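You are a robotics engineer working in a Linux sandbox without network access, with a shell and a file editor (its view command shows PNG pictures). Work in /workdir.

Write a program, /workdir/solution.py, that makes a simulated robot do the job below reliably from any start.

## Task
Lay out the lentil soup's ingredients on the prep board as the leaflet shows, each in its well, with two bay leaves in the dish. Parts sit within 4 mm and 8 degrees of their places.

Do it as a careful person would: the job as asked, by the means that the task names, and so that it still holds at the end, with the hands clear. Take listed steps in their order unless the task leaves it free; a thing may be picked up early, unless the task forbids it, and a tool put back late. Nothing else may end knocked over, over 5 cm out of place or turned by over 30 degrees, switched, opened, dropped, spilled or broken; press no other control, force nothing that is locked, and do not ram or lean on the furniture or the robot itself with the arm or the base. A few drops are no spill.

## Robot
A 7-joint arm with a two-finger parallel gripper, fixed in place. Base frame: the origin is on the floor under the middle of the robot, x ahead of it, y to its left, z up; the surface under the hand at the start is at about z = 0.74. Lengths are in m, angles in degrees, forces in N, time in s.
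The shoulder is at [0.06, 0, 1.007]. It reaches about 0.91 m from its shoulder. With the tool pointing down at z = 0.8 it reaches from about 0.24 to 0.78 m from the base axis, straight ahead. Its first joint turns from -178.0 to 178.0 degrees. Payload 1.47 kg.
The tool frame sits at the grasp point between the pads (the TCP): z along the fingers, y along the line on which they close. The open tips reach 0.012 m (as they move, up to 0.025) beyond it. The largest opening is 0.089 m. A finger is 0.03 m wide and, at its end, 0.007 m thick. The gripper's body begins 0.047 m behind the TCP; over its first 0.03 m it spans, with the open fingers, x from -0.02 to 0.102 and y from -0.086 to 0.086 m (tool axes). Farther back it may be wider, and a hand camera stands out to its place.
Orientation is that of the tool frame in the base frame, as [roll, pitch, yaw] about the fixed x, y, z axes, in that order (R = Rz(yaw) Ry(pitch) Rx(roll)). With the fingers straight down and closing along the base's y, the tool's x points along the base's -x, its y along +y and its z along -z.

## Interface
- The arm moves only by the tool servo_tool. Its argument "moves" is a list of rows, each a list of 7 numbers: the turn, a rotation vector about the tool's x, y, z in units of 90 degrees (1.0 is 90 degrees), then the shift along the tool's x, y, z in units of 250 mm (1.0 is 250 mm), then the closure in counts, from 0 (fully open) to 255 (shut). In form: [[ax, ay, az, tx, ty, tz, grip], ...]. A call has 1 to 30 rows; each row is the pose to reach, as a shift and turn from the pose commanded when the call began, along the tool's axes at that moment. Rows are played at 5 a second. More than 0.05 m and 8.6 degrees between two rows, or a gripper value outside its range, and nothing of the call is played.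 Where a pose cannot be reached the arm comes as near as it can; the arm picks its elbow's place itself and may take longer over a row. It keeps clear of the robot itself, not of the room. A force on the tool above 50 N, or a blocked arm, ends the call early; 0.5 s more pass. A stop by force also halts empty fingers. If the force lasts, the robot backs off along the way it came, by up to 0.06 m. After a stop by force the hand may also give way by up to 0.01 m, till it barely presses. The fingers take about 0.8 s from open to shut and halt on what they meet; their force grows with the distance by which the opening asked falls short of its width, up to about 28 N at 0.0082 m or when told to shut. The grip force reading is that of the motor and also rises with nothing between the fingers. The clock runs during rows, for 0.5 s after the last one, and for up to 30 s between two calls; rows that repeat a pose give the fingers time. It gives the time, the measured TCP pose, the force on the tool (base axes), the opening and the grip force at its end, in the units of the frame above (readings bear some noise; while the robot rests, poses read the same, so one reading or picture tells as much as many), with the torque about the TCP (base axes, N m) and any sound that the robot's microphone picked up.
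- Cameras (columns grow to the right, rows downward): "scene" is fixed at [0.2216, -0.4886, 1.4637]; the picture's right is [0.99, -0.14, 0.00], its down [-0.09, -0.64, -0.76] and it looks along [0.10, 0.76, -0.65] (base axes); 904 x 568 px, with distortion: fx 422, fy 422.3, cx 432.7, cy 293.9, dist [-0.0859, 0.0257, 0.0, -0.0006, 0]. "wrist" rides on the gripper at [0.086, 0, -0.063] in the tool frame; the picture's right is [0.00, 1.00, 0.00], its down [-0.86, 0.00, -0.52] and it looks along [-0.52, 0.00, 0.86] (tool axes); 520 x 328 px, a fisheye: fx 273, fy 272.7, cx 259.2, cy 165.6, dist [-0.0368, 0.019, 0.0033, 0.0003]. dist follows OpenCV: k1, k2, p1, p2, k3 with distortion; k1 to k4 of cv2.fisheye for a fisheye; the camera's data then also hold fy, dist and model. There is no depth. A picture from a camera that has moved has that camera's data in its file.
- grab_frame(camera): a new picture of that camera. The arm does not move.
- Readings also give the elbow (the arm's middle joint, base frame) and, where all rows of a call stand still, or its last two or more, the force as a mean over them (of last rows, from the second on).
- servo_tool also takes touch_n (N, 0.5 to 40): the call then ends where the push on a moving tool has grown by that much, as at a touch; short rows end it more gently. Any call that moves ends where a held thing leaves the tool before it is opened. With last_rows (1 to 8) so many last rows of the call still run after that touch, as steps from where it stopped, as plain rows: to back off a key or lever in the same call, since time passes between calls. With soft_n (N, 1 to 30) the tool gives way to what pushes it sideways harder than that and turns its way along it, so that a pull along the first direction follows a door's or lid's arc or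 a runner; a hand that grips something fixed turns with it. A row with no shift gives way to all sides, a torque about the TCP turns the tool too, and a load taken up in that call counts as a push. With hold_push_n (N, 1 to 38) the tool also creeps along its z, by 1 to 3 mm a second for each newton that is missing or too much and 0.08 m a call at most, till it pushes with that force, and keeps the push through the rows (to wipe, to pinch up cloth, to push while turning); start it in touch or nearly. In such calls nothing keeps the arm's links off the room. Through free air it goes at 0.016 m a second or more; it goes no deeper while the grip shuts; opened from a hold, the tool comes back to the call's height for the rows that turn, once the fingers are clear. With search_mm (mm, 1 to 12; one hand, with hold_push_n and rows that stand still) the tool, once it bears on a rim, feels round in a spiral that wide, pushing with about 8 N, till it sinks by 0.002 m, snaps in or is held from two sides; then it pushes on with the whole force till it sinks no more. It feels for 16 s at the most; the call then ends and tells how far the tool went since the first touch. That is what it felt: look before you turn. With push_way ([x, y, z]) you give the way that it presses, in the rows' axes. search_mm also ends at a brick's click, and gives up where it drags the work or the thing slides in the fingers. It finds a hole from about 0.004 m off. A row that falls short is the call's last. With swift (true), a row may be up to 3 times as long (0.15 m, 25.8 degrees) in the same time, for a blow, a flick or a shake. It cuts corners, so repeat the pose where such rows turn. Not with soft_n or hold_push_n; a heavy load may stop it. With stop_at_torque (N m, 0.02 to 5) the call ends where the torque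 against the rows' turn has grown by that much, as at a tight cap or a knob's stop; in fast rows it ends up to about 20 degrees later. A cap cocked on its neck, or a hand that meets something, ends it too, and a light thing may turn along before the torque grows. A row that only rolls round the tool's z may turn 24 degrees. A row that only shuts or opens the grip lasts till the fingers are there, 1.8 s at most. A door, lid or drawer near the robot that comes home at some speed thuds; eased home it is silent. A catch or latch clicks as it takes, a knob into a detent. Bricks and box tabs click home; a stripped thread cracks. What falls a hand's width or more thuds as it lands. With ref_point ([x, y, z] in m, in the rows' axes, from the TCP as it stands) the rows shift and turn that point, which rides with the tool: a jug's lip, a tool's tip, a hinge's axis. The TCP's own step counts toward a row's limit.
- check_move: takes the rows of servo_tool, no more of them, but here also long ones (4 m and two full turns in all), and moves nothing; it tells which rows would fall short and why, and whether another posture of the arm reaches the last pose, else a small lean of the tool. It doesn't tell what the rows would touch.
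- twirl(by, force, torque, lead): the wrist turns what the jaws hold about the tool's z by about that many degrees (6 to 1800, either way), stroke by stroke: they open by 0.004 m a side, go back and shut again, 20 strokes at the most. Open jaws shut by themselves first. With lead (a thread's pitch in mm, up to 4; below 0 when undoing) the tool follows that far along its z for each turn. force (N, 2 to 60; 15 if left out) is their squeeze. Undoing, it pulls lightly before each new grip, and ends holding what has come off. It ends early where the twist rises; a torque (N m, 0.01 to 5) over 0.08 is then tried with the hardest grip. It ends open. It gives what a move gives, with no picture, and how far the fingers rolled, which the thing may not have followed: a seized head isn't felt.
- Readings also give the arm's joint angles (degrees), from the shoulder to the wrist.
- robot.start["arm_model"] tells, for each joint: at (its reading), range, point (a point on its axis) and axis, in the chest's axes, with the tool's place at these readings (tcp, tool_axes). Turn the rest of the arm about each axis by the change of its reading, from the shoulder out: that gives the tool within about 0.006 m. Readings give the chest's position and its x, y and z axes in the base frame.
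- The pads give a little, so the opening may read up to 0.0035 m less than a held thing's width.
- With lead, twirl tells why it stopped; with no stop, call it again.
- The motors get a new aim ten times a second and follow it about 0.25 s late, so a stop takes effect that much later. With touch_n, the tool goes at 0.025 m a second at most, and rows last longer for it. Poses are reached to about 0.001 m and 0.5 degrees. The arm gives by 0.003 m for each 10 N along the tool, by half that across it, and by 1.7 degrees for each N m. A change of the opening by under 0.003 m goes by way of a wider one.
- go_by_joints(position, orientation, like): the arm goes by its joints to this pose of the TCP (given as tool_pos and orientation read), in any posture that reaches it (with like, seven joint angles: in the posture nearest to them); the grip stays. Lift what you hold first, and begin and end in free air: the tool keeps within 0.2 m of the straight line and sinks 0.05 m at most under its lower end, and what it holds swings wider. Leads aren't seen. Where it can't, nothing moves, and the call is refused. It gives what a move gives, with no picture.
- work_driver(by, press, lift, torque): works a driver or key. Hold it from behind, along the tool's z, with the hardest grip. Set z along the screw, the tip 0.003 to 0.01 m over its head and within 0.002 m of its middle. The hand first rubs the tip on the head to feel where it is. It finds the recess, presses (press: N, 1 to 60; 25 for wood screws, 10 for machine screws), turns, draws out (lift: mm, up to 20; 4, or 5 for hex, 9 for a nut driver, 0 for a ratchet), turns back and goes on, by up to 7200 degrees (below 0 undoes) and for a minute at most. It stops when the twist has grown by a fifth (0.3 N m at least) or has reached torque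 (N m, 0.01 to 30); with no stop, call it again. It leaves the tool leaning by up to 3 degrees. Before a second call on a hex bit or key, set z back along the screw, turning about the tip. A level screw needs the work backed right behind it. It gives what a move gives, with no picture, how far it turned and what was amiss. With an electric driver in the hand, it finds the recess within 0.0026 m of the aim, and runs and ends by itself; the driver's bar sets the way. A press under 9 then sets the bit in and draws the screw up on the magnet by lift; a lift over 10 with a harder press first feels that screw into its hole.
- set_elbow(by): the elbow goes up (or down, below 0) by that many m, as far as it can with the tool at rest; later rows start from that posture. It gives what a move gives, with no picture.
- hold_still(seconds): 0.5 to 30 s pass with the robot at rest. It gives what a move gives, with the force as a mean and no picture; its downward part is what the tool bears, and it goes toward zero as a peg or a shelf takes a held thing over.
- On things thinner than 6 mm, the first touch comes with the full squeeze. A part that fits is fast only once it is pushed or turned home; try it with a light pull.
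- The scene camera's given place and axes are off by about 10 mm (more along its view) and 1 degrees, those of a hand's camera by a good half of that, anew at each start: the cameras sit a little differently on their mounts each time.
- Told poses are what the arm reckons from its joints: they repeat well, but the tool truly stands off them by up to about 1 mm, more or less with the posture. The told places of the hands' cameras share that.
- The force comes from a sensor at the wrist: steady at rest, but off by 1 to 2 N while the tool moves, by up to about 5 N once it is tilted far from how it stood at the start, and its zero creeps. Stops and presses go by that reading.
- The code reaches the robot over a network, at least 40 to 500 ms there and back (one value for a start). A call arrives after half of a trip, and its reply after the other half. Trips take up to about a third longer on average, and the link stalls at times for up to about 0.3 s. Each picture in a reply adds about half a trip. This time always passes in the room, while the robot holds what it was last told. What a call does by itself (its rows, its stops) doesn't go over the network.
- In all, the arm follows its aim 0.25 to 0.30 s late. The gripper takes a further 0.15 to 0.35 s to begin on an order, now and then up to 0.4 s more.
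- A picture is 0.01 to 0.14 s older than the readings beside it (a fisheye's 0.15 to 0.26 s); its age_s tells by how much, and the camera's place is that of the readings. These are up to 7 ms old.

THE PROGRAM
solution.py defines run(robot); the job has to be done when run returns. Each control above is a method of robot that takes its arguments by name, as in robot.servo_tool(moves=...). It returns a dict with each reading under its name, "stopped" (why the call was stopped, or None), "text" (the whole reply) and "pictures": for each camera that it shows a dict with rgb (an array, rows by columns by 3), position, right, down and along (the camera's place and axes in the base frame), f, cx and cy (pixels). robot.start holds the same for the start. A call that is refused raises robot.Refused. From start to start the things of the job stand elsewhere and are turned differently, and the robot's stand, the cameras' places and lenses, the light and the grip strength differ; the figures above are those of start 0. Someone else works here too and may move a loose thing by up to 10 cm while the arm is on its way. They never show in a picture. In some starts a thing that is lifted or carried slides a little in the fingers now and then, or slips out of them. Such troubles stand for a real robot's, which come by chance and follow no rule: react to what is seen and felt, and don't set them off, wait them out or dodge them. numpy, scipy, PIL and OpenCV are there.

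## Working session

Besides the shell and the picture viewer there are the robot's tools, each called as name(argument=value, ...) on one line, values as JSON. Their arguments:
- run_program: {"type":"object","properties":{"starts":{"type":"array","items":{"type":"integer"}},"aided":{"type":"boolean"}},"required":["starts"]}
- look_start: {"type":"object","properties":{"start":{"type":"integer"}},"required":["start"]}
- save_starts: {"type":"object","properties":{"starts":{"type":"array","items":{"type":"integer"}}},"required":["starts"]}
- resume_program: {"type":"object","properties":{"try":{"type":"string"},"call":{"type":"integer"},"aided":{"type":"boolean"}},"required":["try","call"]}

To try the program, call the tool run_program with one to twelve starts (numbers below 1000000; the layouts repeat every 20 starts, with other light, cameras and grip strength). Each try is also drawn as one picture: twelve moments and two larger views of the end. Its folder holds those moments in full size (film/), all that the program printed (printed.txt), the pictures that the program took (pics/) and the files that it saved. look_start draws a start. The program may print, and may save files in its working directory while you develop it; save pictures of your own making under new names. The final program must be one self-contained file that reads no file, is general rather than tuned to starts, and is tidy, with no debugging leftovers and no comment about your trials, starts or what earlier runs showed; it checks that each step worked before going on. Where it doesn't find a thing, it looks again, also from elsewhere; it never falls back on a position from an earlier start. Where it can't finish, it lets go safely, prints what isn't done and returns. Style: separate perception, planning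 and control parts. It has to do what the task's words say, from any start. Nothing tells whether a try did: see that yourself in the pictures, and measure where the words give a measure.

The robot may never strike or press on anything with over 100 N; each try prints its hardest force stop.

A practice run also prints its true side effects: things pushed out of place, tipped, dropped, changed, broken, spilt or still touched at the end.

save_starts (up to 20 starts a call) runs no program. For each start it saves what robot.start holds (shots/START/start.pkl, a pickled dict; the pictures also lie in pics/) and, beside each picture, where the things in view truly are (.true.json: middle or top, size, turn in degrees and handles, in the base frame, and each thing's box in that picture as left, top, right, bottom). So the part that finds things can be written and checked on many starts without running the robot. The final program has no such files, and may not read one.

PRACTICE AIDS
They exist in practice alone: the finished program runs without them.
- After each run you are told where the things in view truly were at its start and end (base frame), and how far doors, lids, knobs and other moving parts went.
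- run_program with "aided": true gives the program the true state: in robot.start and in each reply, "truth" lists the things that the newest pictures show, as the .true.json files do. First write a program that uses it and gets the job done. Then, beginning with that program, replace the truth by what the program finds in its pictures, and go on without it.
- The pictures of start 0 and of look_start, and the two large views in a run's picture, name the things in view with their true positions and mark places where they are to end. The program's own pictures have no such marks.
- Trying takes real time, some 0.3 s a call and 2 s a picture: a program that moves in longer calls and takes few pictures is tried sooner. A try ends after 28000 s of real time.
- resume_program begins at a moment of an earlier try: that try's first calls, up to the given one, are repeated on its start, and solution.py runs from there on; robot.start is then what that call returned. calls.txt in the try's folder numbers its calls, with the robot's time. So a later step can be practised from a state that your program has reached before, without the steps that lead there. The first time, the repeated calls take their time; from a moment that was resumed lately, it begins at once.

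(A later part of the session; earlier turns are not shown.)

```bash
cd /workdir/dev && cat p2_scene.py p3_plan.py
```

```text
# =============================================================================
# Perception: the scene, as far as it is known.
# =============================================================================

class Thing:
    """A thing of the kit.  Its goal is in the board's frame, its place (None while unknown) in the base frame."""

    def __init__(self, name):
        self.name, self.kind = name, name.split()[-1]
        self.shape, self.goal, self.place, self.roll = SHAPES[self.kind], None, None, 0.0
        if name in WELLS:
            self.goal = pose([*WELLS[name][:2], -WELL_DEPTH - self.shape.low[2]])
        elif name in LEAF_PLACES:
            self.goal = pose(LEAF_PLACES[name])

    @property
    def middle(self):
        return self.place[:3, 3]

    @property
    def tilt(self):
        return angle_between(self.place[:3, 2], EZ)

    @property
    def in_rack(self):
        return self.kind == "leaf" and (self.place is None or self.tilt > 60)

    @property
    def is_round(self):
        """Whether it looks the same however it is turned about its axis."""
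        return self.kind in ("tomato", "onion", "dish")

    @property
    def is_turned(self):
        """Whether its outline does."""
        return self.is_round or bool(self.shape.label)


class Terrain:
    """Heights on a grid in the board's frame: of the ground, and of the things and the leaflet on it."""

    PITCH, HALF = 0.002, np.array([0.62, 0.42])
    GRID = level_grid(np.zeros(3), HALF, PITCH)
    GROUND = ground_height(GRID).astype(np.float32)
    RIMS = cv2.dilate(GROUND, np.ones((3, 3)))
    LEAFLET = np.clip((GRID[..., 1] - 0.185) * np.tan(np.radians(60)) - 0.032, -1, 0.24).astype(np.float32)

    def __init__(self, board, things):
        self.into, self.tops, self.grown = inverse(board), self.LEAFLET.copy(), {}
        for thing in things:
            np.maximum.at(self.tops, *self.locate(apply(thing.place, thing.shape.cloud)))
        self.tops = cv2.morphologyEx(self.tops, cv2.MORPH_CLOSE, np.ones((3, 3)))
        self.surface = np.maximum(self.GROUND, self.tops)

    def locate(self, points):
        """The grid cells of points of the base frame, and their heights in the board's frame."""
        local = apply(self.into, points)
        cells = np.rint((np.clip(local[..., :2], -self.HALF, self.HALF) + self.HALF) / self.PITCH).astype(int)
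        return (cells[..., 1], cells[..., 0]), local[..., 2].astype(np.float32)

    def heights(self, margin, with_ground):
        """The heights of the things, or of all, grown sideways by a margin."""
        if (margin, with_ground) not in self.grown:
            disc = cv2.getStructuringElement(cv2.MORPH_ELLIPSE, (2 * round(margin / self.PITCH) + 1,) * 2)
            self.grown[margin, with_ground] = cv2.dilate(self.surface if with_ground else self.tops, disc)
        return self.grown[margin, with_ground]

    def headroom(self, points, margin=0.0, with_ground=True):
        """How high points are over whatever lies within a margin of them."""
        cells, height = self.locate(points)
        return height - self.heights(margin, with_ground)[cells]

    def free_ground(self, near, radius):
        """Points of the ground round a point that have nothing on them."""
        points = (self.GRID + EZ * self.GROUND[..., None])[::3, ::3][(self.tops < self.GROUND)[::3, ::3]]
        points = apply(inverse(self.into), points)
        return points[np.linalg.norm(points[:, :2] - near[:2], axis=1) < radius]

    def clear_of_ground(self, points):
        cells, height = self.locate(points)
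        return height - self.RIMS[cells]

    def hidden(self, points, eye):
        """Which points can't be seen from the eye."""
        steps = np.array([3, 6, 10, 15, 22, 31, 43, 58, 76])[:, None] * MM
        return self.headroom(points[..., None, :] + unit(eye - points)[..., None, :] * steps).min(-1) < -MM


SURE, LIKELY, FAINT = 0.45, 0.28, 0.08  # qualities of a fit
# How far a thing may be off its expected pose, along and about x, y and z.
AT_REST = np.array([0.005, 0.005, 0.0005, 0.5, 0.5, 10])
TUMBLED = np.array([0.005, 0.005, 0.005, 8, 8, 8])
IN_HAND = np.array([0.001, 0.0007, 0.004, 1.5, 3, 1.5])
NUDGED = np.array([0.001, 0.001, 0.0003, 0.05, 0.05, 0.2])
STIFF_TURNS = np.array([1, 1, 1, 0.05, 0.05, 0.05])
ANY_TURNS = Rotation.random(12000, random_state=0).as_matrix()
# The turns about x, from the usual posture, in which things also come to rest.
TUMBLES = {"jar": [90], "coriander": [90], "cumin": [90], "oregano": [90], "squash": [102]}


class Scene:
    """The board and the things, kept up to date from the hand camera's pictures."""

    def __init__(self):
        self.camera, self.board = Camera(), None
        self.parts = [Thing(name) for name in (*WELLS, *LEAF_PLACES)]
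        self.rack = Thing("rack")
        self.things = [Thing("paprika"), self.rack] + self.parts

    def terrain(self, without=None):
        return Terrain(self.board, [t for t in self.things if t is not without and t.place is not None])

    def spot_board(self, view, guess):
        """Looks for the board near a guess, in a picture from above."""
        score, board = board_candidates(view, guess[:3, 3], 0.36, 0.004, 1)[0]
        self.camera.error[:] = 0
        self.board, support = fit_board([view], board, (0.003, 0.003, 1e-4, 0.01, 0.01, 3), (12, 8, 5, 3), True)
        beside = level_grid(-EZ * BOARD_THICKNESS, (0.22, 0.16), 0.004).reshape(-1, 3)
        pixels = view.project(apply(self.board, beside[box_distance(beside, BOARD_HALF) > 0.015]))
        if score < 0.45 or support.mean() < 0.5:
            return False
        self.camera.grey = np.median(sample(view.rgb, pixels)[sample(view.usable, pixels) > 0.99], axis=0)
        return True

    def calibrate(self, views):
        """Fits the board and the camera's error to pictures from several sides."""
        for reaches in ((14, 10, 6, 3), (3, 2, 2)):
            self.board, support = fit_board(views, self.board, (0.01, 0.01, 0.005, 0.05, 0.05, 3), reaches, True)
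        return support.mean() > 0.5

    def track_board(self, view):
        """Where a picture shows that the board has been pushed, moves it and the things on it along."""
        _, stayed = fit_board([view], self.board, NUDGED, (3, 2))
        board, moved = fit_board([view], self.board, (0.01, 0.01, 1e-5, 0.001, 0.001, 2), (16, 10, 6, 3, 2))
        if moved.sum() > max(60, 0.4 * len(moved)) and moved.mean() > stayed.mean() - 0.03:
            if np.any(np.greater(gap(board, self.board), (0.0022, 0.8))):
                self.move_board(board)

    def move_board(self, board):
        for thing in self.things:
            if thing.place is not None and box_distance(apply(inverse(self.board), thing.middle), BOARD_HALF) < 0:
                thing.place = board @ inverse(self.board) @ thing.place
        self.board = board

    def board_in(self, views):
        """The board's pose as these pictures show it, which is free of the arm's small errors there."""
        return fit_board(views, self.board, NUDGED, (4, 2))[0]

    def fit_at_rest(self, thing, views, place, hidden):
        """The fit of a thing that rests as at this pose, and near it."""
        spread = AT_REST * (1, 1, 1, 1, 1, 0.001 if thing.is_turned and place[2, 2] > 0.9 else 1)
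        seeds = scatter(place[None], (0.004, 0.004, 0, 0, 0, 0), 60, np.random.default_rng(0))
        starts = place, search_pose(thing.shape, views, seeds, (0.002, 0.002, 0, 0, 0, 0), hidden)
        return best_fit(fit_shape(thing.shape, views, start, spread, hidden) for start in starts)

    def follow(self, thing, view):
        """Fits a thing that rests near its last place; tells whether it is there."""
        fit = self.fit_at_rest(thing, [view], thing.place, self.terrain(thing).hidden)
        if fit.quality > LIKELY:
            self.adopt(thing, fit.place, [view])
        return fit.quality > LIKELY

    def postures(self, thing):
        """For each way in which a thing rests, its rotations at the yaws that look different."""
        return [self.board[:3, :3] @ turn(np.outer([0] if thing.is_turned and not tumble else range(0, 360, 15), EZ))
                @ turn(EX * tumble) for tumble in (0, *TUMBLES.get(thing.kind, ()))]

    def search(self, thing, views):
        """Fits of a thing on the free ground that these pictures show, the best first."""
        terrain, fits = self.terrain(thing), []
        for view, rotations in itertools.product(views, self.postures(thing)):
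            cells = terrain.free_ground(view.eye, 0.24)
            for seeds in rough_poses(thing.shape, view, cells, rotations, 3):
                place = search_pose(thing.shape, [view], seeds, (0.004, 0.004, 0, 0, 0, 10 * (len(rotations) > 1)))
                if terrain.headroom(place[:3, 3], with_ground=False) > 0:
                    fits.append(self.fit_at_rest(thing, [view], place, terrain.hidden))
        return sorted(fits, key=lambda fit: -fit.quality)

    def search_rack(self, leaf, views):
        """Looks for a leaf that stands in a free slot of the rack; tells whether it is found."""
        rack, terrain = self.rack.place, self.terrain(leaf)
        rack = rack @ pose(yaw=180 * (rack[:3, 0] @ self.board[:3, 0] < 0))
        for slot in RACK_SLOTS:
            seeds = np.array([rack @ pose([slot, aside, 0.022], turn(EY * (lean - 90)) @ turn(EZ * twist))
                              for aside in (-0.003, 0, 0.003) for lean in range(-12, 13, 6) for twist in (-6, 0, 6)])
            if all(t.place is None or gap(t.place, seeds[22])[0] > 0.015 for t in self.parts if t is not leaf):
                place = search_pose(leaf.shape, views, seeds, (0.001, 0.001, 0, 3, 3, 3), terrain.hidden)
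                fit = fit_shape(leaf.shape, views, place, (0.003, 0.003, 0.001, 5, 5, 4), terrain.hidden)
                if fit.quality > LIKELY:
                    leaf.place = fit.place
                    return True
        return False

    def fit_freely(self, thing, views, hidden):
        """The fit of a thing near its last place that may have turned over, or lean on something."""
        shape, random, starts = thing.shape, np.random.default_rng(0), [thing.place]
        for rotations in self.postures(thing):
            seeds = np.array([pose(thing.middle, rotation) for rotation in rotations])
            starts.append(search_pose(shape, views, scatter(seeds, TUMBLED * 1.5, 1000 // len(seeds), random), TUMBLED, hidden))
        if not shape.dots:
            fits = [fit_shape(shape, views, start, TUMBLED, hidden) for start in starts]
            for reaches in ((9, 6, 4, 3, 2), (6, 4, 3, 2), (3, 2, 2)):
                fits.append(fit_shape(shape, views, best_fit(fits).place, TUMBLED, hidden, reaches=reaches))
            return best_fit(fits)
        place = best_fit(fit_shape(shape, views, start, TUMBLED * STIFF_TURNS, hidden) for start in starts).place
        rated = [(fit_shape(shape, views, turned, TUMBLED * STIFF_TURNS, hidden), 1 + 3 * score)
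                 for turned, score in turns_to_dots(shape, place, views, ANY_TURNS, (6, 6, 6), 8)]
        return max(rated, key=lambda item: item[0].quality * item[1])[0]

    def settled(self, thing, place):
        """The nearest pose at which a thing rests on level ground."""
        up = place[2, :3]
        ups = [turn(EX * tumble)[2] for tumble in (0, *TUMBLES.get(thing.kind, ()))]
        if thing.is_turned:
            ups = ups @ turn(EZ * (90 - bearing(up)))
        rotation = place[:3, :3] @ turn_between(max(ups, key=up.dot), up)
        ground = self.board[2, 3] + ground_height(apply(inverse(self.board), place[None, :3, 3]))[0]
        return pose([*place[:2, 3], ground - np.min(thing.shape.spots @ rotation[2])], rotation)

    def examine(self, thing, views, needed=LIKELY):
        """Fits a thing near its last place, however it lies, to pictures from two sides; tells whether it is there."""
        hidden = self.terrain(thing).hidden
        free = self.fit_freely(thing, views, hidden)
        fits = [self.fit_at_rest(thing, views, start, hidden) for start in (thing.place, self.settled(thing, free.place))
                if not thing.shape.dots or angle_between(start[2, :3], free.place[2, :3]) < 15]
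        fit = best_fit(fits + [Fit(free.place, free.quality / 1.15)])
        if fit.quality > needed:
            self.adopt(thing, fit.place, views)
        return fit.quality > needed

    def adopt(self, thing, place, views, reach=9):
        """Takes a pose as the thing's place, turned about the vertical to the thing's marks."""
        if thing.shape.label:
            place = turn_to_label(thing.shape, place, views)
        elif thing.kind == "potato":
            rotations = turn(np.outer(range(-reach, reach + 1, 3), EZ)) @ place[:3, :3]
            place = turns_to_dots(thing.shape, place, views, rotations, (0, 0, 2), 1)[0][0]
        thing.place = place

    def gone(self, view, near):
        """The things near a given one that this picture should show and doesn't."""
        things = []
        for thing in self.things:
            if thing.place is not None and thing.kind != "leaf" and 0 < np.linalg.norm(thing.middle - near.middle) < 0.2:
                hidden = self.terrain(thing).hidden
                spots = apply(thing.place, thing.shape.spots[thing.shape.normals @ thing.place[2, :3] > 0])
                seen = sample(view.usable, view.project(spots)) * ~hidden(spots, view.eye)
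                if seen.mean() > 0.7 and paint_scores(thing.shape, thing.place[None], [view], hidden=hidden)[0] < 0.2:
                    things.append(thing)
        return things

    def in_hand(self, thing, view, tool, grip):
        """The fit of a thing between the fingers, in the tool's frame; it may have slid down from this grip."""
        spread = IN_HAND * STIFF_TURNS if thing.shape.dots else IN_HAND
        hidden, axes = self.terrain(thing).hidden, turn(EZ * (bearing(tool[:3, 1]) - 90))
        fits = [fit_shape(thing.shape, [view], shifted(tool @ grip, -EZ * slide), spread, hidden, axes, (4, 3, 2))
                for slide in (0, 0.004, 0.008, 0.012)]
        place, quality = max(fits, key=lambda fit: fit.quality + 0.02 * (fit is fits[0]))
        if thing.shape.dots:
            place[:2, 3] = (place[:2, 3] + (tool @ grip)[:2, 3]) / 2
        return Fit(inverse(tool) @ place, quality)

    def misfit(self, thing, board):
        """How far a thing is from its goal: distance and angle."""
        goal = board @ thing.goal
        distance, angle = gap(goal, thing.place)
        return distance, angle_between(goal[:3, 2], thing.place[:3, 2]) if thing.is_round else angle


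# =============================================================================
# Planning: what the hand can reach, what it would touch, and how to hold a thing.
# =============================================================================

FULL_OPENING = 0.0888
CAMERA_PLACE, CAMERA_SLANT = np.array([0.086, 0, -0.063]), 31.0


def tip_reach(opening):
    """How far the fingertips stand beyond the TCP; the fingers swing on links of 55 mm."""
    return np.sqrt(0.055 ** 2 - (opening / 2 - 0.009) ** 2) - 0.030


def hand_boxes(opening):
    """The hand as boxes (low corner, high corner) in the tool frame; the fingers come first."""
    tip, pad = tip_reach(opening), opening / 2
    boxes = []
    for half_width, thickness, near, far in ((0.015, 0.0075, 0.0, 0.018), (0.015, 0.014, 0.018, 0.038),
                                             (0.017, 0.026, 0.038, 0.052), (0.017, 0.036, 0.052, 0.070)):
        boxes.append(((-half_width, pad, tip - far), (half_width, pad + thickness, tip - near)))
        boxes.append(((-half_width, -pad - thickness, tip - far), (half_width, -pad, tip - near)))
    knuckle = min(pad + 0.049, 0.087)
    boxes += [((-0.008, -knuckle, -0.100), (0.008, knuckle, tip - 0.062)),
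              ((-0.024, -0.054, -0.090), (0.024, 0.054, -0.047)),
              ((-0.042, -0.054, -0.290), (0.042, 0.054, -0.090)),
              ((-0.058, -0.020, -0.140), (-0.020, 0.020, -0.078)),
              ((0.068, -0.020, -0.095), (0.112, 0.020, -0.052))]
    return np.array(boxes)


@functools.lru_cache(maxsize=None)
def hand_points(opening):
    """Points on the edges and faces of the hand."""
    points = []
    for low, high in hand_boxes(opening):
        spacing = 0.008 if high[2] > 0.01 else 0.018 if high[2] > -0.085 else 0.05
        axes = [np.linspace(a, b, int(np.ceil((b - a) / spacing)) + 1) for a, b in zip(low, high)]
        grid = np.stack(np.meshgrid(*axes), -1).reshape(-1, 3)
        points.append(grid[np.any((grid == low) | (grid == high), axis=1)])
    return np.vstack(points)


class Reach:
    """The arm's reach, from the model of its joints."""

    def __init__(self, start):
        model = start["arm_model"]
        axes, origin = np.array(start["chest axes"]).T, np.array(start["chest position"])
        self.at, self.limits = np.array(model["at"]), np.array(model["range"])
        self.points = np.array(model["point"]) @ axes.T + origin
        self.axes = unit(np.array(model["axis"]) @ axes.T)
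        self.tool = tool_pose(start)
        self.shoulder, elbow, wrist = self.points[[1, 3, 5]]
        self.length = np.linalg.norm(elbow - self.shoulder) + np.linalg.norm(wrist - elbow)
        offset = apply(inverse(self.tool), wrist)
        self.behind, self.aside = -offset[2], np.hypot(*offset[:2])

    def spare(self, tools):
        """By how much the arm could still stretch at these tool poses."""
        z = tools[..., :3, 2]
        arm = tools[..., :3, 3] - self.behind * z - self.shoulder
        along = np.sum(arm * z, -1)
        across = np.sqrt(np.maximum(np.sum(arm * arm, -1) - along ** 2, 0))
        return self.length - np.hypot(along, across - self.aside)

    def strain(self, tools):
        """A cost that grows near the limits of the arm and is infinite beyond them."""
        spare, roll = self.spare(tools), np.abs(wrist_roll(tools))
        lean = angle_between(tools[..., :3, 2], -EZ)
        cost = np.maximum(0.035 - spare, 0) / 0.015 + np.maximum(roll - 115, 0) / 20 + (lean / 25) ** 2
        return np.where((spare > 0.008) & (roll < 158) & (lean < 62), cost, np.inf)

    def posture(self, tool):
        """Joint angles for a tool pose, with the elbow up and over the line to the tool."""
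        joints = np.array([bearing(tool[:3, 3]), 10, 0, 100, 0, 70, -wrist_roll(tool)], float)
        for _ in range(60):
            chain, points, axes = np.eye(4), [], []
            for point, axis, angle in zip(self.points, self.axes, joints - self.at):
                points.append(apply(chain, point))
                axes.append(chain[:3, :3] @ axis)
                rotation = turn(axis * angle)
                chain = chain @ pose(point - rotation @ point, rotation)
            now = chain @ self.tool
            error = np.r_[tool[:3, 3] - now[:3, 3], 0.3 * np.radians(turn_vector(tool[:3, :3] @ now[:3, :3].T))]
            jacobian = np.vstack([np.cross(axes, now[:3, 3] - points).T, 0.3 * np.transpose(axes)])
            jacobian[:, 2] = 0
            step = jacobian.T @ np.linalg.solve(jacobian @ jacobian.T + 1e-4 * np.eye(6), error)
            joints = np.clip(joints + np.clip(np.degrees(step), -20, 20), *self.limits.T)
        return joints


def tool_pose(reading):
    return pose(reading["tool_pos"], Rotation.from_euler("xyz", reading["orientation"], degrees=True).as_matrix())
```

```bash
cd /workdir/dev && cat p3_moves.py p4_control.py
```

```text
# How a kind of thing is held (mm): the point to pinch; the bearings along which the fingers may close and
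# the leans that they may have about that line; its width there; the opening that squeezes it enough; how much
# wider they open to let go; how far beyond that point the fingertips reach, at most and at least; and how far
# they keep over the ground.
Hold = collections.namedtuple("Hold", "point bearings leans width squeeze room cover least_cover ground_gap")
ALL_ROUND, ANY_LEAN, SOME_LEAN = range(0, 180, 10), range(-48, 49, 8), range(-24, 25, 6)
TIN_HOLD = Hold((0, 0, 5), ALL_ROUND, ANY_LEAN, 40, 0, 10, 9.5, -1, 1.8)
HOLDS = {
    "jar": Hold((0, 0, 17), ALL_ROUND, ANY_LEAN, 56, 0, 10, 15, 6, 2),
    "coriander": TIN_HOLD,
    "cumin": TIN_HOLD,
    "oregano": TIN_HOLD,
    "tomato": Hold((0, 0, -1), ALL_ROUND, ANY_LEAN, 52, 47.2, 12, 10, 3, 1),
    "onion": Hold((0, 0, 1), ALL_ROUND, ANY_LEAN, 50, 46.2, 10, 10, 3, 1),
    "potato": Hold((0, 0, 0), [90], ANY_LEAN, 43, 38.5, 10, 10, 2, 1),
    "squash": Hold((0, 0, 0), [90], SOME_LEAN, 38, 35.2, 10, 9, 5, -1),
    "sausage": Hold((0, 2.5, 0), [90], SOME_LEAN, 28, 25.2, 2, 4, 1, 0.3),
    "dish": Hold((0, 0, 1.5), range(0, 360, 10), [0], 6, 0, 10, 0, -2, 0.5),
    "leaf": Hold((12, 0, 0), None, range(-16, 17, 8), 2, 0, 6, 0, -1, 1)}
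FLAT_LEAF_HOLD = Hold((0, 0, 0), [90], [0], 20.5, 18.5, 4, 2, 0, -1)
DISH_WALL = (0.0405, 18.0)  # where the dish is pinched: the wall's radius, and the fingers' slant
APPROACH_ROOM = 0.020
# A leaf is let go aslant with its stalk down, so that it falls flat on its place.
LEAF_RELEASE = pose([-0.0252, 0, 0], turn(EY * -45)) @ pose([0.030, 0, 0])

# One move of a thing: the tool's pose at the pick, the thing's pose in the tool's frame, and its target on the board.
Move = collections.namedtuple("Move", "hold pick grip target")


def hold_of(thing):
    return FLAT_LEAF_HOLD if thing.kind == "leaf" and not thing.in_rack else HOLDS[thing.kind]


def straightened(leaf):
    """The pose that a leaf in a slot takes between upright fingers."""
    return pose(leaf[:3, 3], turn_between(leaf[:3, 2], leaf[:3, 2] * (1, 1, 0)) @ leaf[:3, :3])


def grasps(thing, hold, place):
    """The tool's poses, in the thing's frame, at which it can be pinched."""
    tools, down = [], -place[2, :3]
    for across in [EZ] if hold.bearings is None else map(heading, hold.bearings):
        point, along = np.array(hold.point) * MM, unit(down - (down @ across) * across)
        if thing.kind == "dish":
            slant = turn(np.cross(EZ, across) * DISH_WALL[1])
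            point, along, across = point + across * DISH_WALL[0], slant @ -EZ, slant @ across
        for lean, y in itertools.product(hold.leans, (across, -across)):
            z = turn(across * lean) @ along
            tools.append(pose(point + z * (hold.cover * MM - tip_reach(hold.width * MM)), np.c_[np.cross(y, z), y, z]))
    return np.array(tools)


def way_out(tool):
    """The most upward direction in which the fingers can slide off what is between them."""
    return unit(EZ - tool[2, 1] * tool[:3, 1])


def viewing_pose(point, distance, spin, lean, stretch=0):
    """The tool's pose at which the camera looks at a point; the stretch leans the fingers away from the base."""
    rotation = hand_rotation(0, stretch, bearing(point)) @ FINGERS_DOWN @ hand_rotation(spin, lean, spin)
    return pose(point - rotation @ (CAMERA_PLACE + distance * turn(EY * -CAMERA_SLANT) @ EZ), rotation)


class Planner:
    """Chooses grasps, viewpoints and routes."""

    def __init__(self, scene, reach):
        self.scene, self.reach = scene, reach

    @staticmethod
    def crowding(terrain, tools, opening):
        """A cost that grows as the hand comes near to things, and is infinite where it might touch any."""
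        points = carried(tools, hand_points(opening))
        cost = np.where(terrain.headroom(points).min(1) < -1.5 * MM, np.inf, 0)
        for margin, price in ((0.004, np.inf), (0.008, 2.0), (0.014, 0.7)):
            cost += np.where(terrain.headroom(points, margin, False).min(1) < 0.7 * margin, price, 0)
        return cost

    def targets(self, thing):
        """Where a thing may be let go, in the board's frame, with a price for each; the dear ones need a second move."""
        if thing.kind == "leaf":
            return np.array([thing.goal @ LEAF_RELEASE if thing.in_rack else thing.goal]), np.zeros(1)
        yaws = np.arange(-180, 180, 10) if WELLS[thing.name][4] else np.zeros(1)
        prices = np.abs(yaws) / 40 if thing.is_round else (yaws != 0) * (8 + np.abs(yaws) / 10)
        return np.array([thing.goal @ pose(yaw=yaw) for yaw in yaws]), prices

    def move(self, thing, tool):
        """The best move of a thing toward its goal, with the hand now at this pose; None if there is none."""
        terrain, hold = self.scene.terrain(thing), hold_of(thing)
        place = straightened(thing.place) if thing.in_rack else thing.place
        tools, (targets, prices) = grasps(thing, hold, place), self.targets(thing)
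        picks, drops = place @ tools, self.scene.board @ targets[:, None] @ tools
        near = np.linalg.norm(tool[:3, 3] - thing.middle) < 0.12
        bounds = (self.reach.strain(picks) + self.reach.strain(picks + np.outer([0, 0, 0.05, 0], [0, 0, 0, 1]))
                  + near * np.linalg.norm(picks[:, :3, :3] - tool[:3, :3], axis=(1, 2)) * 4
                  + self.reach.strain(drops) + prices[:, None])
        width, best, least = hold.width * MM, None, np.inf
        tips = np.array(list(itertools.product((-0.015, 0.015), np.outer((-1, 1), (width / 2, width / 2 + 0.007)).ravel(),
                                               [tip_reach(width)])))
        for batch in np.array_split(np.argsort(bounds, axis=None), bounds.size // 120 + 1):
            target, grasp = np.unravel_index(batch, bounds.shape)
            if bounds[target[0], grasp[0]] >= least:
                break
            ends = picks[grasp], drops[target, grasp]
            back = np.max([(hold.ground_gap * MM - terrain.clear_of_ground(carried(end, tips)).min(1))
                           / np.maximum(-end[:, 2, 2], 0.1) for end in ends] + [np.zeros(len(batch))], axis=0)
            for end in ends:
                end[:, :3, 3] -= end[:, :3, 2] * back[:, None]
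            cost = (bounds[target, grasp] + np.where(back > (hold.cover - hold.least_cover) * MM, np.inf, back / 0.003)
                    + self.crowding(terrain, ends[0], min(width + APPROACH_ROOM, FULL_OPENING))
                    + self.crowding(terrain, ends[1], width + hold.room * MM))
            index = cost.argmin()
            if cost[index] < least:
                pick = ends[0][index]
                best, least = Move(hold, pick, inverse(pick) @ place, targets[target[index]]), cost[index]
        return best

    def hover(self, thing, move):
        """The pose from which the hand looks at a thing before it goes down to it."""
        top = apply(thing.place, thing.shape.corners)[:, 2].max()
        out = way_out(move.pick)
        return shifted(move.pick, out * max(0.05, (top + 0.04 - move.pick[2, 3]) / out[2]))

    def viewpoint(self, point, distance, tool, spins=range(0, 360, 15), leans=(0,), away_from=(), without=None):
        """A pose from which the camera sees a point, from another side than the given directions."""
        terrain = self.scene.terrain(without)
        tools = np.array([viewing_pose(point, distance + extra, *turns)
                          for extra in (0, 0.04) for turns in itertools.product(spins, leans, (0, 15, 30))])
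        eyes = carried(tools, CAMERA_PLACE[None])[:, 0]
        cost = (self.reach.strain(tools) + np.abs(wrist_roll(tools) - wrist_roll(tool)) / 150
                + np.linalg.norm(eyes - point, axis=1) / 0.04 + 3 * terrain.hidden(point + 0.01 * EZ, eyes)
                + sum(np.maximum(45 - angle_between(eyes - point, other), 0) / 8 for other in away_from)
                + np.where(self.scene.terrain().headroom(carried(tools, hand_points(FULL_OPENING)), 0.02).min(1) < 0.02,
                           np.inf, 0))
        return tools[cost.argmin()] if np.isfinite(cost.min()) else None

    def route(self, start, end, opening, load=None):
        """Tool poses from start to end.  An empty hand goes over all things; a load is kept low, and led round them."""
        line = np.concatenate([start[None], path_steps(start, end, 0.015, 7)])
        span, shares = end[:3, 3] - start[:3, 3], np.linspace(0, np.pi, len(line))
        points, bends, margin, floor = hand_points(opening), [(0, 0)], 0.014, -np.inf
        if load:
            points = np.vstack([points, apply(load.grip, load.thing.shape.spots[:200])])
            bends = itertools.product(np.linspace(-0.24, 0.24, 7), (0, -0.08, 0.08))
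            margin = 0.012
        elif np.hypot(*span[:2]) > 0.03:
            floor = self.scene.board[2, 3] + 0.11
        terrain, routes = self.scene.terrain(load and load.thing), []
        for bulge, wiggle in bends:
            tools = line.copy()
            tools[:, :3, 3] += np.outer(bulge * np.sin(shares) + wiggle * np.sin(2 * shares), np.cross(EZ, span))
            along = np.r_[0, np.cumsum(np.linalg.norm(np.diff(tools[:, :2, 3], axis=0), axis=1))]
            needed = np.maximum(tools[:, 2, 3] + margin - terrain.headroom(carried(tools, points), margin).min(1), floor)
            slack = np.maximum(np.abs(along - along[:, None]) - 0.015, 0)
            tools[:, 2, 3] = np.maximum(tools[:, 2, 3], np.max(needed - 0.8 * slack, axis=1))
            stray = box_distance(apply(terrain.into, tools[:, :3, 3]), np.subtract(SLATE_HALF, 0.05))
            cost = (np.mean(tools[:, 2, 3] - line[:, 2, 3]) + 0.01) * (along[-1] + 0.05)
            routes.append((cost + max(stray.max() - max(stray[0], stray[-1], 0), 0)
                           + np.any(self.reach.spare(tools) < 0.004), tools))
        return [*min(routes, key=lambda route: route[0])[1], end]


# =============================================================================
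# Control: the arm, and the job.
# =============================================================================

class Trouble(Exception):
    """A step didn't go as planned."""


# What the hand holds: the thing, its pose in the tool's frame, and the tool's pose where it was picked up.
Load = collections.namedtuple("Load", "thing grip pick")
LIGHT_GRIP, GRIP_STIFFNESS = 5.0, 28 / 0.0082


class Arm:
    """Moves the tool through poses of the base frame."""

    def __init__(self, robot):
        self.robot, self.reading, self.opening = robot, robot.start, FULL_OPENING

    @property
    def tool(self):
        return tool_pose(self.reading)

    @property
    def width(self):
        return self.reading["gripper_width"]

    @property
    def is_holding(self):
        return self.width > 0.0008 and self.reading["grip_force"] > 1.5

    def play(self, tools, **options):
        """Plays poses as rows; tells why that was stopped, if it was."""
        closure = float(np.clip(255 * (1 - self.opening / FULL_OPENING), 0, 255))
        for first in range(0, len(tools), 30):
            steps = inverse(self.tool) @ np.array(tools[first:first + 30])
            rows = np.c_[turn_vector(steps[:, :3, :3]) / 90, steps[:, :3, 3] / 0.25, np.full(len(steps), closure)]
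            try:
                self.reading = self.robot.servo_tool(moves=rows.tolist(), **options)
            except self.robot.Refused as refusal:
                raise Trouble(f"a move was refused: {refusal}") from refusal
            if self.reading["stopped"]:
                return self.reading["stopped"]
        return None

    def rows(self, stations, step):
        """Poses through these stations, a step apart at most, and two more that let the arm settle."""
        tools = [self.tool]
        for station in stations:
            tools += list(path_steps(tools[-1], station, min(step, 0.02), 3.5))
        kept = [tools[0]]
        for tool, following in zip(tools[1:], tools[2:] + [None]):
            if following is None or np.any(np.greater(gap(kept[-1], following), (step + 1e-4, 7.1))):
                kept.append(tool)
        return kept[1:] + kept[-1:] * 2

    def go(self, *stations, step=0.04, **options):
        stopped = self.play(self.rows(stations, step), **options)
        if stopped or np.any(np.greater(gap(self.tool, stations[-1]), (0.004, 2))):
            raise Trouble(stopped or "the arm fell short")

    def go_exactly(self, tool):
        for _ in range(3):
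            if np.any(np.greater(gap(self.tool, tool), (0.0007, 0.5))):
                self.go(tool, step=0.01)

    def feel(self, tool, force, step):
        """Goes to a pose, or as far as the first touch; tells how far short it ends."""
        stopped = self.play(self.rows([tool], step), touch_n=force)
        if stopped and "left the tool" in stopped:
            raise Trouble(stopped)
        return gap(self.tool, tool)[0]

    def grip(self, opening):
        self.opening = opening
        if self.play([self.tool]):
            self.reading = self.robot.hold_still(seconds=0.5)

    def squeeze(self, opening):
        """Grips; where that turns out too light, once more and as much tighter as is missing."""
        self.grip(opening)
        missing = LIGHT_GRIP - self.reading["grip_force"]
        if missing > 1.5 and opening > 0:
            self.grip(opening + 0.010)
            self.grip(opening - missing / GRIP_STIFFNESS)

    def swing(self, tool, joints):
        """Goes to a pose by the joints, into the posture nearest to the given one."""
        orientation = Rotation.from_matrix(tool[:3, :3]).as_euler("xyz", degrees=True)
        try:
            self.reading = self.robot.go_by_joints(position=tool[:3, 3].tolist(), orientation=orientation.tolist(),
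                                                   like=joints.tolist())
        except self.robot.Refused:
            pass
        self.go(tool)

    def picture(self, camera):
        return self.robot.grab_frame(camera=camera)["pictures"][camera]


ATTEMPTS = 8
GOOD_ENOUGH = (0.0028, 5.5)
# The points of the board's frame that the hand looks down on when it searches, round after round.
SURVEY = (((0.31, 0), (-0.32, 0)), ((0, 0),), ((-0.28, -0.12), (0.28, -0.12)), ((0.40, 0.08), (-0.40, 0.08)))


class Job:
    """Finds the kit, and lays its parts out one after the other."""

    def __init__(self, robot):
        self.arm, self.scene, self.reach = Arm(robot), Scene(), Reach(robot.start)
        self.planner, self.load, self.calibrated = Planner(self.scene, self.reach), None, False

    # Looking

    def look(self):
        view = View(self.arm.picture("wrist"), self.scene.camera)
        view.mask_hand(self.arm.tool, self.arm.width)
        if self.calibrated:
            self.scene.track_board(view)
        return view

    def travel(self, tool, opening):
        stations = self.planner.route(self.arm.tool, tool, max(self.arm.opening, opening))
        self.arm.opening = opening
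        self.arm.go(*stations)

    def look_at(self, point, distance, **wishes):
        tool = self.planner.viewpoint(point, distance, self.arm.tool, **wishes)
        if tool is None:
            raise Trouble("there is no place to look from")
        self.travel(tool, FULL_OPENING)
        return self.look()

    def look_down(self, x, y=0.0):
        """A picture from above a point of the board's frame."""
        spins = bearing(self.scene.board[:3, 1]) + np.array([0, 180])
        return self.look_at(apply(self.scene.board, (x, y, 0)), 0.26, spins=spins, leans=[CAMERA_SLANT])

    def look_round(self, thing):
        """Pictures of a thing from two sides."""
        first = self.look_at(thing.middle, 0.17, without=thing)
        return [first, self.look_at(thing.middle, 0.17, away_from=[first.eye - thing.middle], without=thing)]

    def find_board(self):
        """Finds the board in the fixed camera's picture, then measures it with the hand's camera."""
        for aside in (100, 0, 50):
            overview = View(self.arm.picture("scene"), Camera())
            for _, guess in board_candidates(overview, np.array([0.25, 0, BOARD_HEIGHT]), 1.0, 0.008, 3):
                tools = np.array([viewing_pose(guess[:3, 3], 0.28, bearing(guess[:3, 1]) + spin, CAMERA_SLANT)
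                                  for spin in (0, 180)])
                strain = self.reach.strain(tools)
                if np.isfinite(strain.min()):
                    self.arm.swing(tools[strain.argmin()], self.reach.posture(tools[strain.argmin()]))
                    view = self.look()
                    self.calibrated = self.scene.spot_board(view, guess) and self.measure_board(view)
                    if self.calibrated:
                        return
            tool = pose(yaw=aside) @ pose([0.4, 0, 1.05], hand_rotation(0))
            self.arm.swing(tool, self.reach.posture(tool))
        raise Trouble("the prep board isn't found")

    def measure_board(self, view):
        middle = self.scene.board[:3, 3]
        return self.scene.calibrate([view] + [self.look_at(middle, 0.24, spins=bearing(middle) + spin + np.array([-15, 0, 15]))
                                              for spin in (70, -70)])

    def survey(self):
        """Looks over the slate for all things, and closer for those that aren't plain to see."""
        views = [self.look_down(*spot) for spot in SURVEY[0]]
        for thing in self.scene.things:
            fits = [] if thing.in_rack else self.scene.search(thing, views)
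            if fits and fits[0].quality > SURE:
                self.scene.adopt(thing, fits[0].place, views, 180)
        for thing in self.scene.things:
            if thing.place is None:
                with contextlib.suppress(Trouble):
                    self.find(thing)

    def find_leaves(self):
        """Finds the leaves that stand in the rack; gives the pictures that show them."""
        rack, leaves = self.scene.rack, [thing for thing in self.scene.parts if thing.in_rack]
        for leaf in leaves:
            leaf.place = None
        for _ in range(2):
            if rack.place is not None:
                spins = bearing(rack.place[:3, 0]) + np.arange(-45, 46, 15)
                faces = [self.look_at(rack.middle + EZ * 0.025, 0.17, spins=spins + side) for side in (0, 180)]
                if self.scene.examine(rack, faces):
                    for leaf in leaves:
                        self.scene.search_rack(leaf, faces)
                    return faces
            self.find(rack)
        return []

    def find(self, thing):
        """Finds a thing, near its last place or else anywhere; gives the pictures that show it."""
        views = self.find_leaves() if thing.in_rack else []
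        if thing.place is not None:
            views = views or self.look_round(thing)
            if thing.in_rack or self.scene.examine(thing, views):
                return views
        for spots in ((), *SURVEY):
            thing.place, views = None, [self.look_down(*spot) for spot in spots] or views
            for place, quality in self.scene.search(thing, views)[:2]:
                if quality > FAINT:
                    thing.place = place
                    close = self.look_round(thing)
                    if self.scene.examine(thing, close, SURE):
                        return close
        thing.place = None
        raise Trouble("it isn't found")

    # Handling

    def plan(self, thing):
        move = self.planner.move(thing, self.arm.tool)
        if move is None:
            raise Trouble("there is no way to hold it")
        return move

    def approach(self, thing):
        """Brings the hand over a thing, sees that all round it is as thought, and gives the move to make."""
        move = self.plan(thing)
        for wary in (True, False, False):
            self.travel(self.planner.hover(thing, move), min(move.hold.width * MM + APPROACH_ROOM, FULL_OPENING))
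            view, before = self.look(), thing.place
            if not (thing.in_rack or self.scene.follow(thing, view)) or gap(before, thing.place)[0] > 0.004:
                raise Trouble("it isn't where it was")
            gone = self.scene.gone(view, thing) if wary else []
            if thing.in_rack and self.scene.rack in gone:
                raise Trouble("the rack isn't where it was")
            for other in gone:
                with contextlib.suppress(Trouble):
                    self.find(other)
            move = self.plan(thing)
            if not gone and gap(move.pick, self.arm.tool)[1] < 15:
                break
        else:
            self.travel(self.planner.hover(thing, move), self.arm.opening)
        return move

    def take(self, thing, move):
        """Goes down to a thing and grips it."""
        self.arm.go_exactly(self.planner.hover(thing, move))
        if self.arm.feel(move.pick, 6, 0.005) > 0.002:
            raise Trouble("something is in the way")
        self.arm.go_exactly(move.pick)
        if thing.kind != "leaf" and self.scene.in_hand(thing, self.look(), self.arm.tool, move.grip).quality < LIKELY:
            raise Trouble("it isn't between the fingers")
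        self.arm.squeeze(move.hold.squeeze * MM)
        if not self.arm.is_holding or abs(self.arm.width / MM - move.hold.width) > 5.5:
            raise Trouble("the grip is wrong")
        self.load = Load(thing, move.grip, move.pick)

    def carry(self, tool, extra=0.0):
        """Lifts the load and takes it to a pose, slowly enough to stop at a touch."""
        *stations, end = self.planner.route(self.arm.tool, tool, self.arm.width, self.load)
        self.arm.go(shifted(stations[0], EZ * extra), step=0.008)
        self.arm.go(*[shifted(station, EZ * extra) for station in stations], end, step=0.02, touch_n=4)

    def aim(self, move):
        """The tool's pose that sets the load on its target, from a picture that shows both."""
        thing, view = self.load.thing, self.look()
        if not self.arm.is_holding:
            raise Trouble("it has slipped out")
        if not thing.in_rack:
            grip, quality = self.scene.in_hand(thing, view, self.arm.tool, self.load.grip)
            if quality < LIKELY:
                raise Trouble("it isn't seen in the hand")
            self.load = self.load._replace(grip=grip)
        return self.scene.board_in([view]) @ move.target @ pose(rotation=turn(EX * thing.roll)) @ inverse(self.load.grip)

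    def set_down(self, move):
        """Carries the load to its target, lowers it till it touches, and lets go."""
        thing = self.load.thing
        lift, press = (EZ * 0.035, 0.0) if thing.in_rack else (EZ * (WELL_DEPTH + 0.014), 0.002)
        self.carry(shifted(self.scene.board @ move.target @ inverse(move.grip), lift))
        for offset in (0, 0, *(ring(4) * 1.2 * MM)):
            drop = shifted(self.aim(move), offset)
            self.arm.go(shifted(drop, lift), step=0.01)
            self.arm.go_exactly(shifted(drop, EZ * (WELL_DEPTH + 0.004)))
            if any(self.arm.feel(shifted(drop, -EZ * press), 3, 0.0015) < press + 0.006 for _ in range(2)):
                thing.place, thing.roll = self.scene.board @ (thing.goal if thing.in_rack else move.target), 0.0
                return self.release(move.hold.room * MM)
            self.arm.go(shifted(drop, lift), step=0.01)
        raise Trouble("it doesn't go into its place")

    def release(self, room):
        """Opens the fingers by so much, and draws them off what is between them."""
        self.load = None
        self.arm.grip(min(self.arm.width + room, FULL_OPENING))
        self.arm.go(shifted(self.arm.tool, way_out(self.arm.tool) * 0.025), step=0.005)
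        self.arm.go(shifted(self.arm.tool, EZ * 0.04))

    def let_go(self):
        """After trouble: puts back what the hand still holds, and withdraws."""
        room = 0.010
        if self.load:
            thing, grip, pick = self.load
            with contextlib.suppress(Trouble):
                if self.arm.is_holding:
                    self.carry(shifted(pick, EZ * 0.045), extra=0.035)
                    self.arm.feel(shifted(pick, -EZ * 0.002), 3, 0.003)
            with contextlib.suppress(Trouble):
                if self.arm.is_holding and gap(self.arm.tool, pick)[0] > 0.044:
                    self.arm.feel(shifted(self.arm.tool, -EZ * 0.15), 3, 0.003)
            room = max(room, hold_of(thing).width * MM + APPROACH_ROOM - self.arm.width)
            thing.place, thing.roll = self.scene.settled(thing, self.arm.tool @ grip), 0.0
        with contextlib.suppress(Trouble):
            self.release(room)

    def sits(self, thing, views):
        """Whether these pictures show a thing in its place."""
        board = self.scene.board_in(views)
        return np.all(np.less(self.scene.misfit(thing, board), GOOD_ENOUGH)) and not thing.roll

    def lay_out(self, thing):
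        """Brings one thing to its place; gives what is amiss if that fails."""
        amiss = None
        doubt = thing.place is None or thing.in_rack or self.scene.misfit(thing, self.scene.board)[0] < 0.02
        for attempt in range(ATTEMPTS + 1):
            try:
                if doubt and self.sits(thing, self.find(thing)):
                    return None
                amiss, doubt = "it doesn't sit right", True
                if attempt < ATTEMPTS:
                    move = self.approach(thing)
                    self.take(thing, move)
                    self.set_down(move)
            except Trouble as trouble:
                amiss, doubt = str(trouble), True
                self.let_go()
        return amiss

    def carry_out(self):
        """Does the job; gives what isn't done."""
        self.find_board()
        self.survey()
        faults = {thing: self.lay_out(thing) for thing in self.scene.parts}
        view = self.look_down(0)
        for thing in self.scene.parts:
            if faults[thing] or not self.scene.follow(thing, view) or self.scene.misfit(thing, self.scene.board)[0] > 0.004:
                faults[thing] = self.lay_out(thing)
        self.look_down(0)
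        return [f"{thing.name}: {fault}" for thing, fault in faults.items() if fault]


def run(robot):
    try:
        faults = Job(robot).carry_out()
    except Trouble as trouble:
        faults = [str(trouble)]
    print("Not done: " + "; ".join(faults) if faults else "All parts are in their places.")
```

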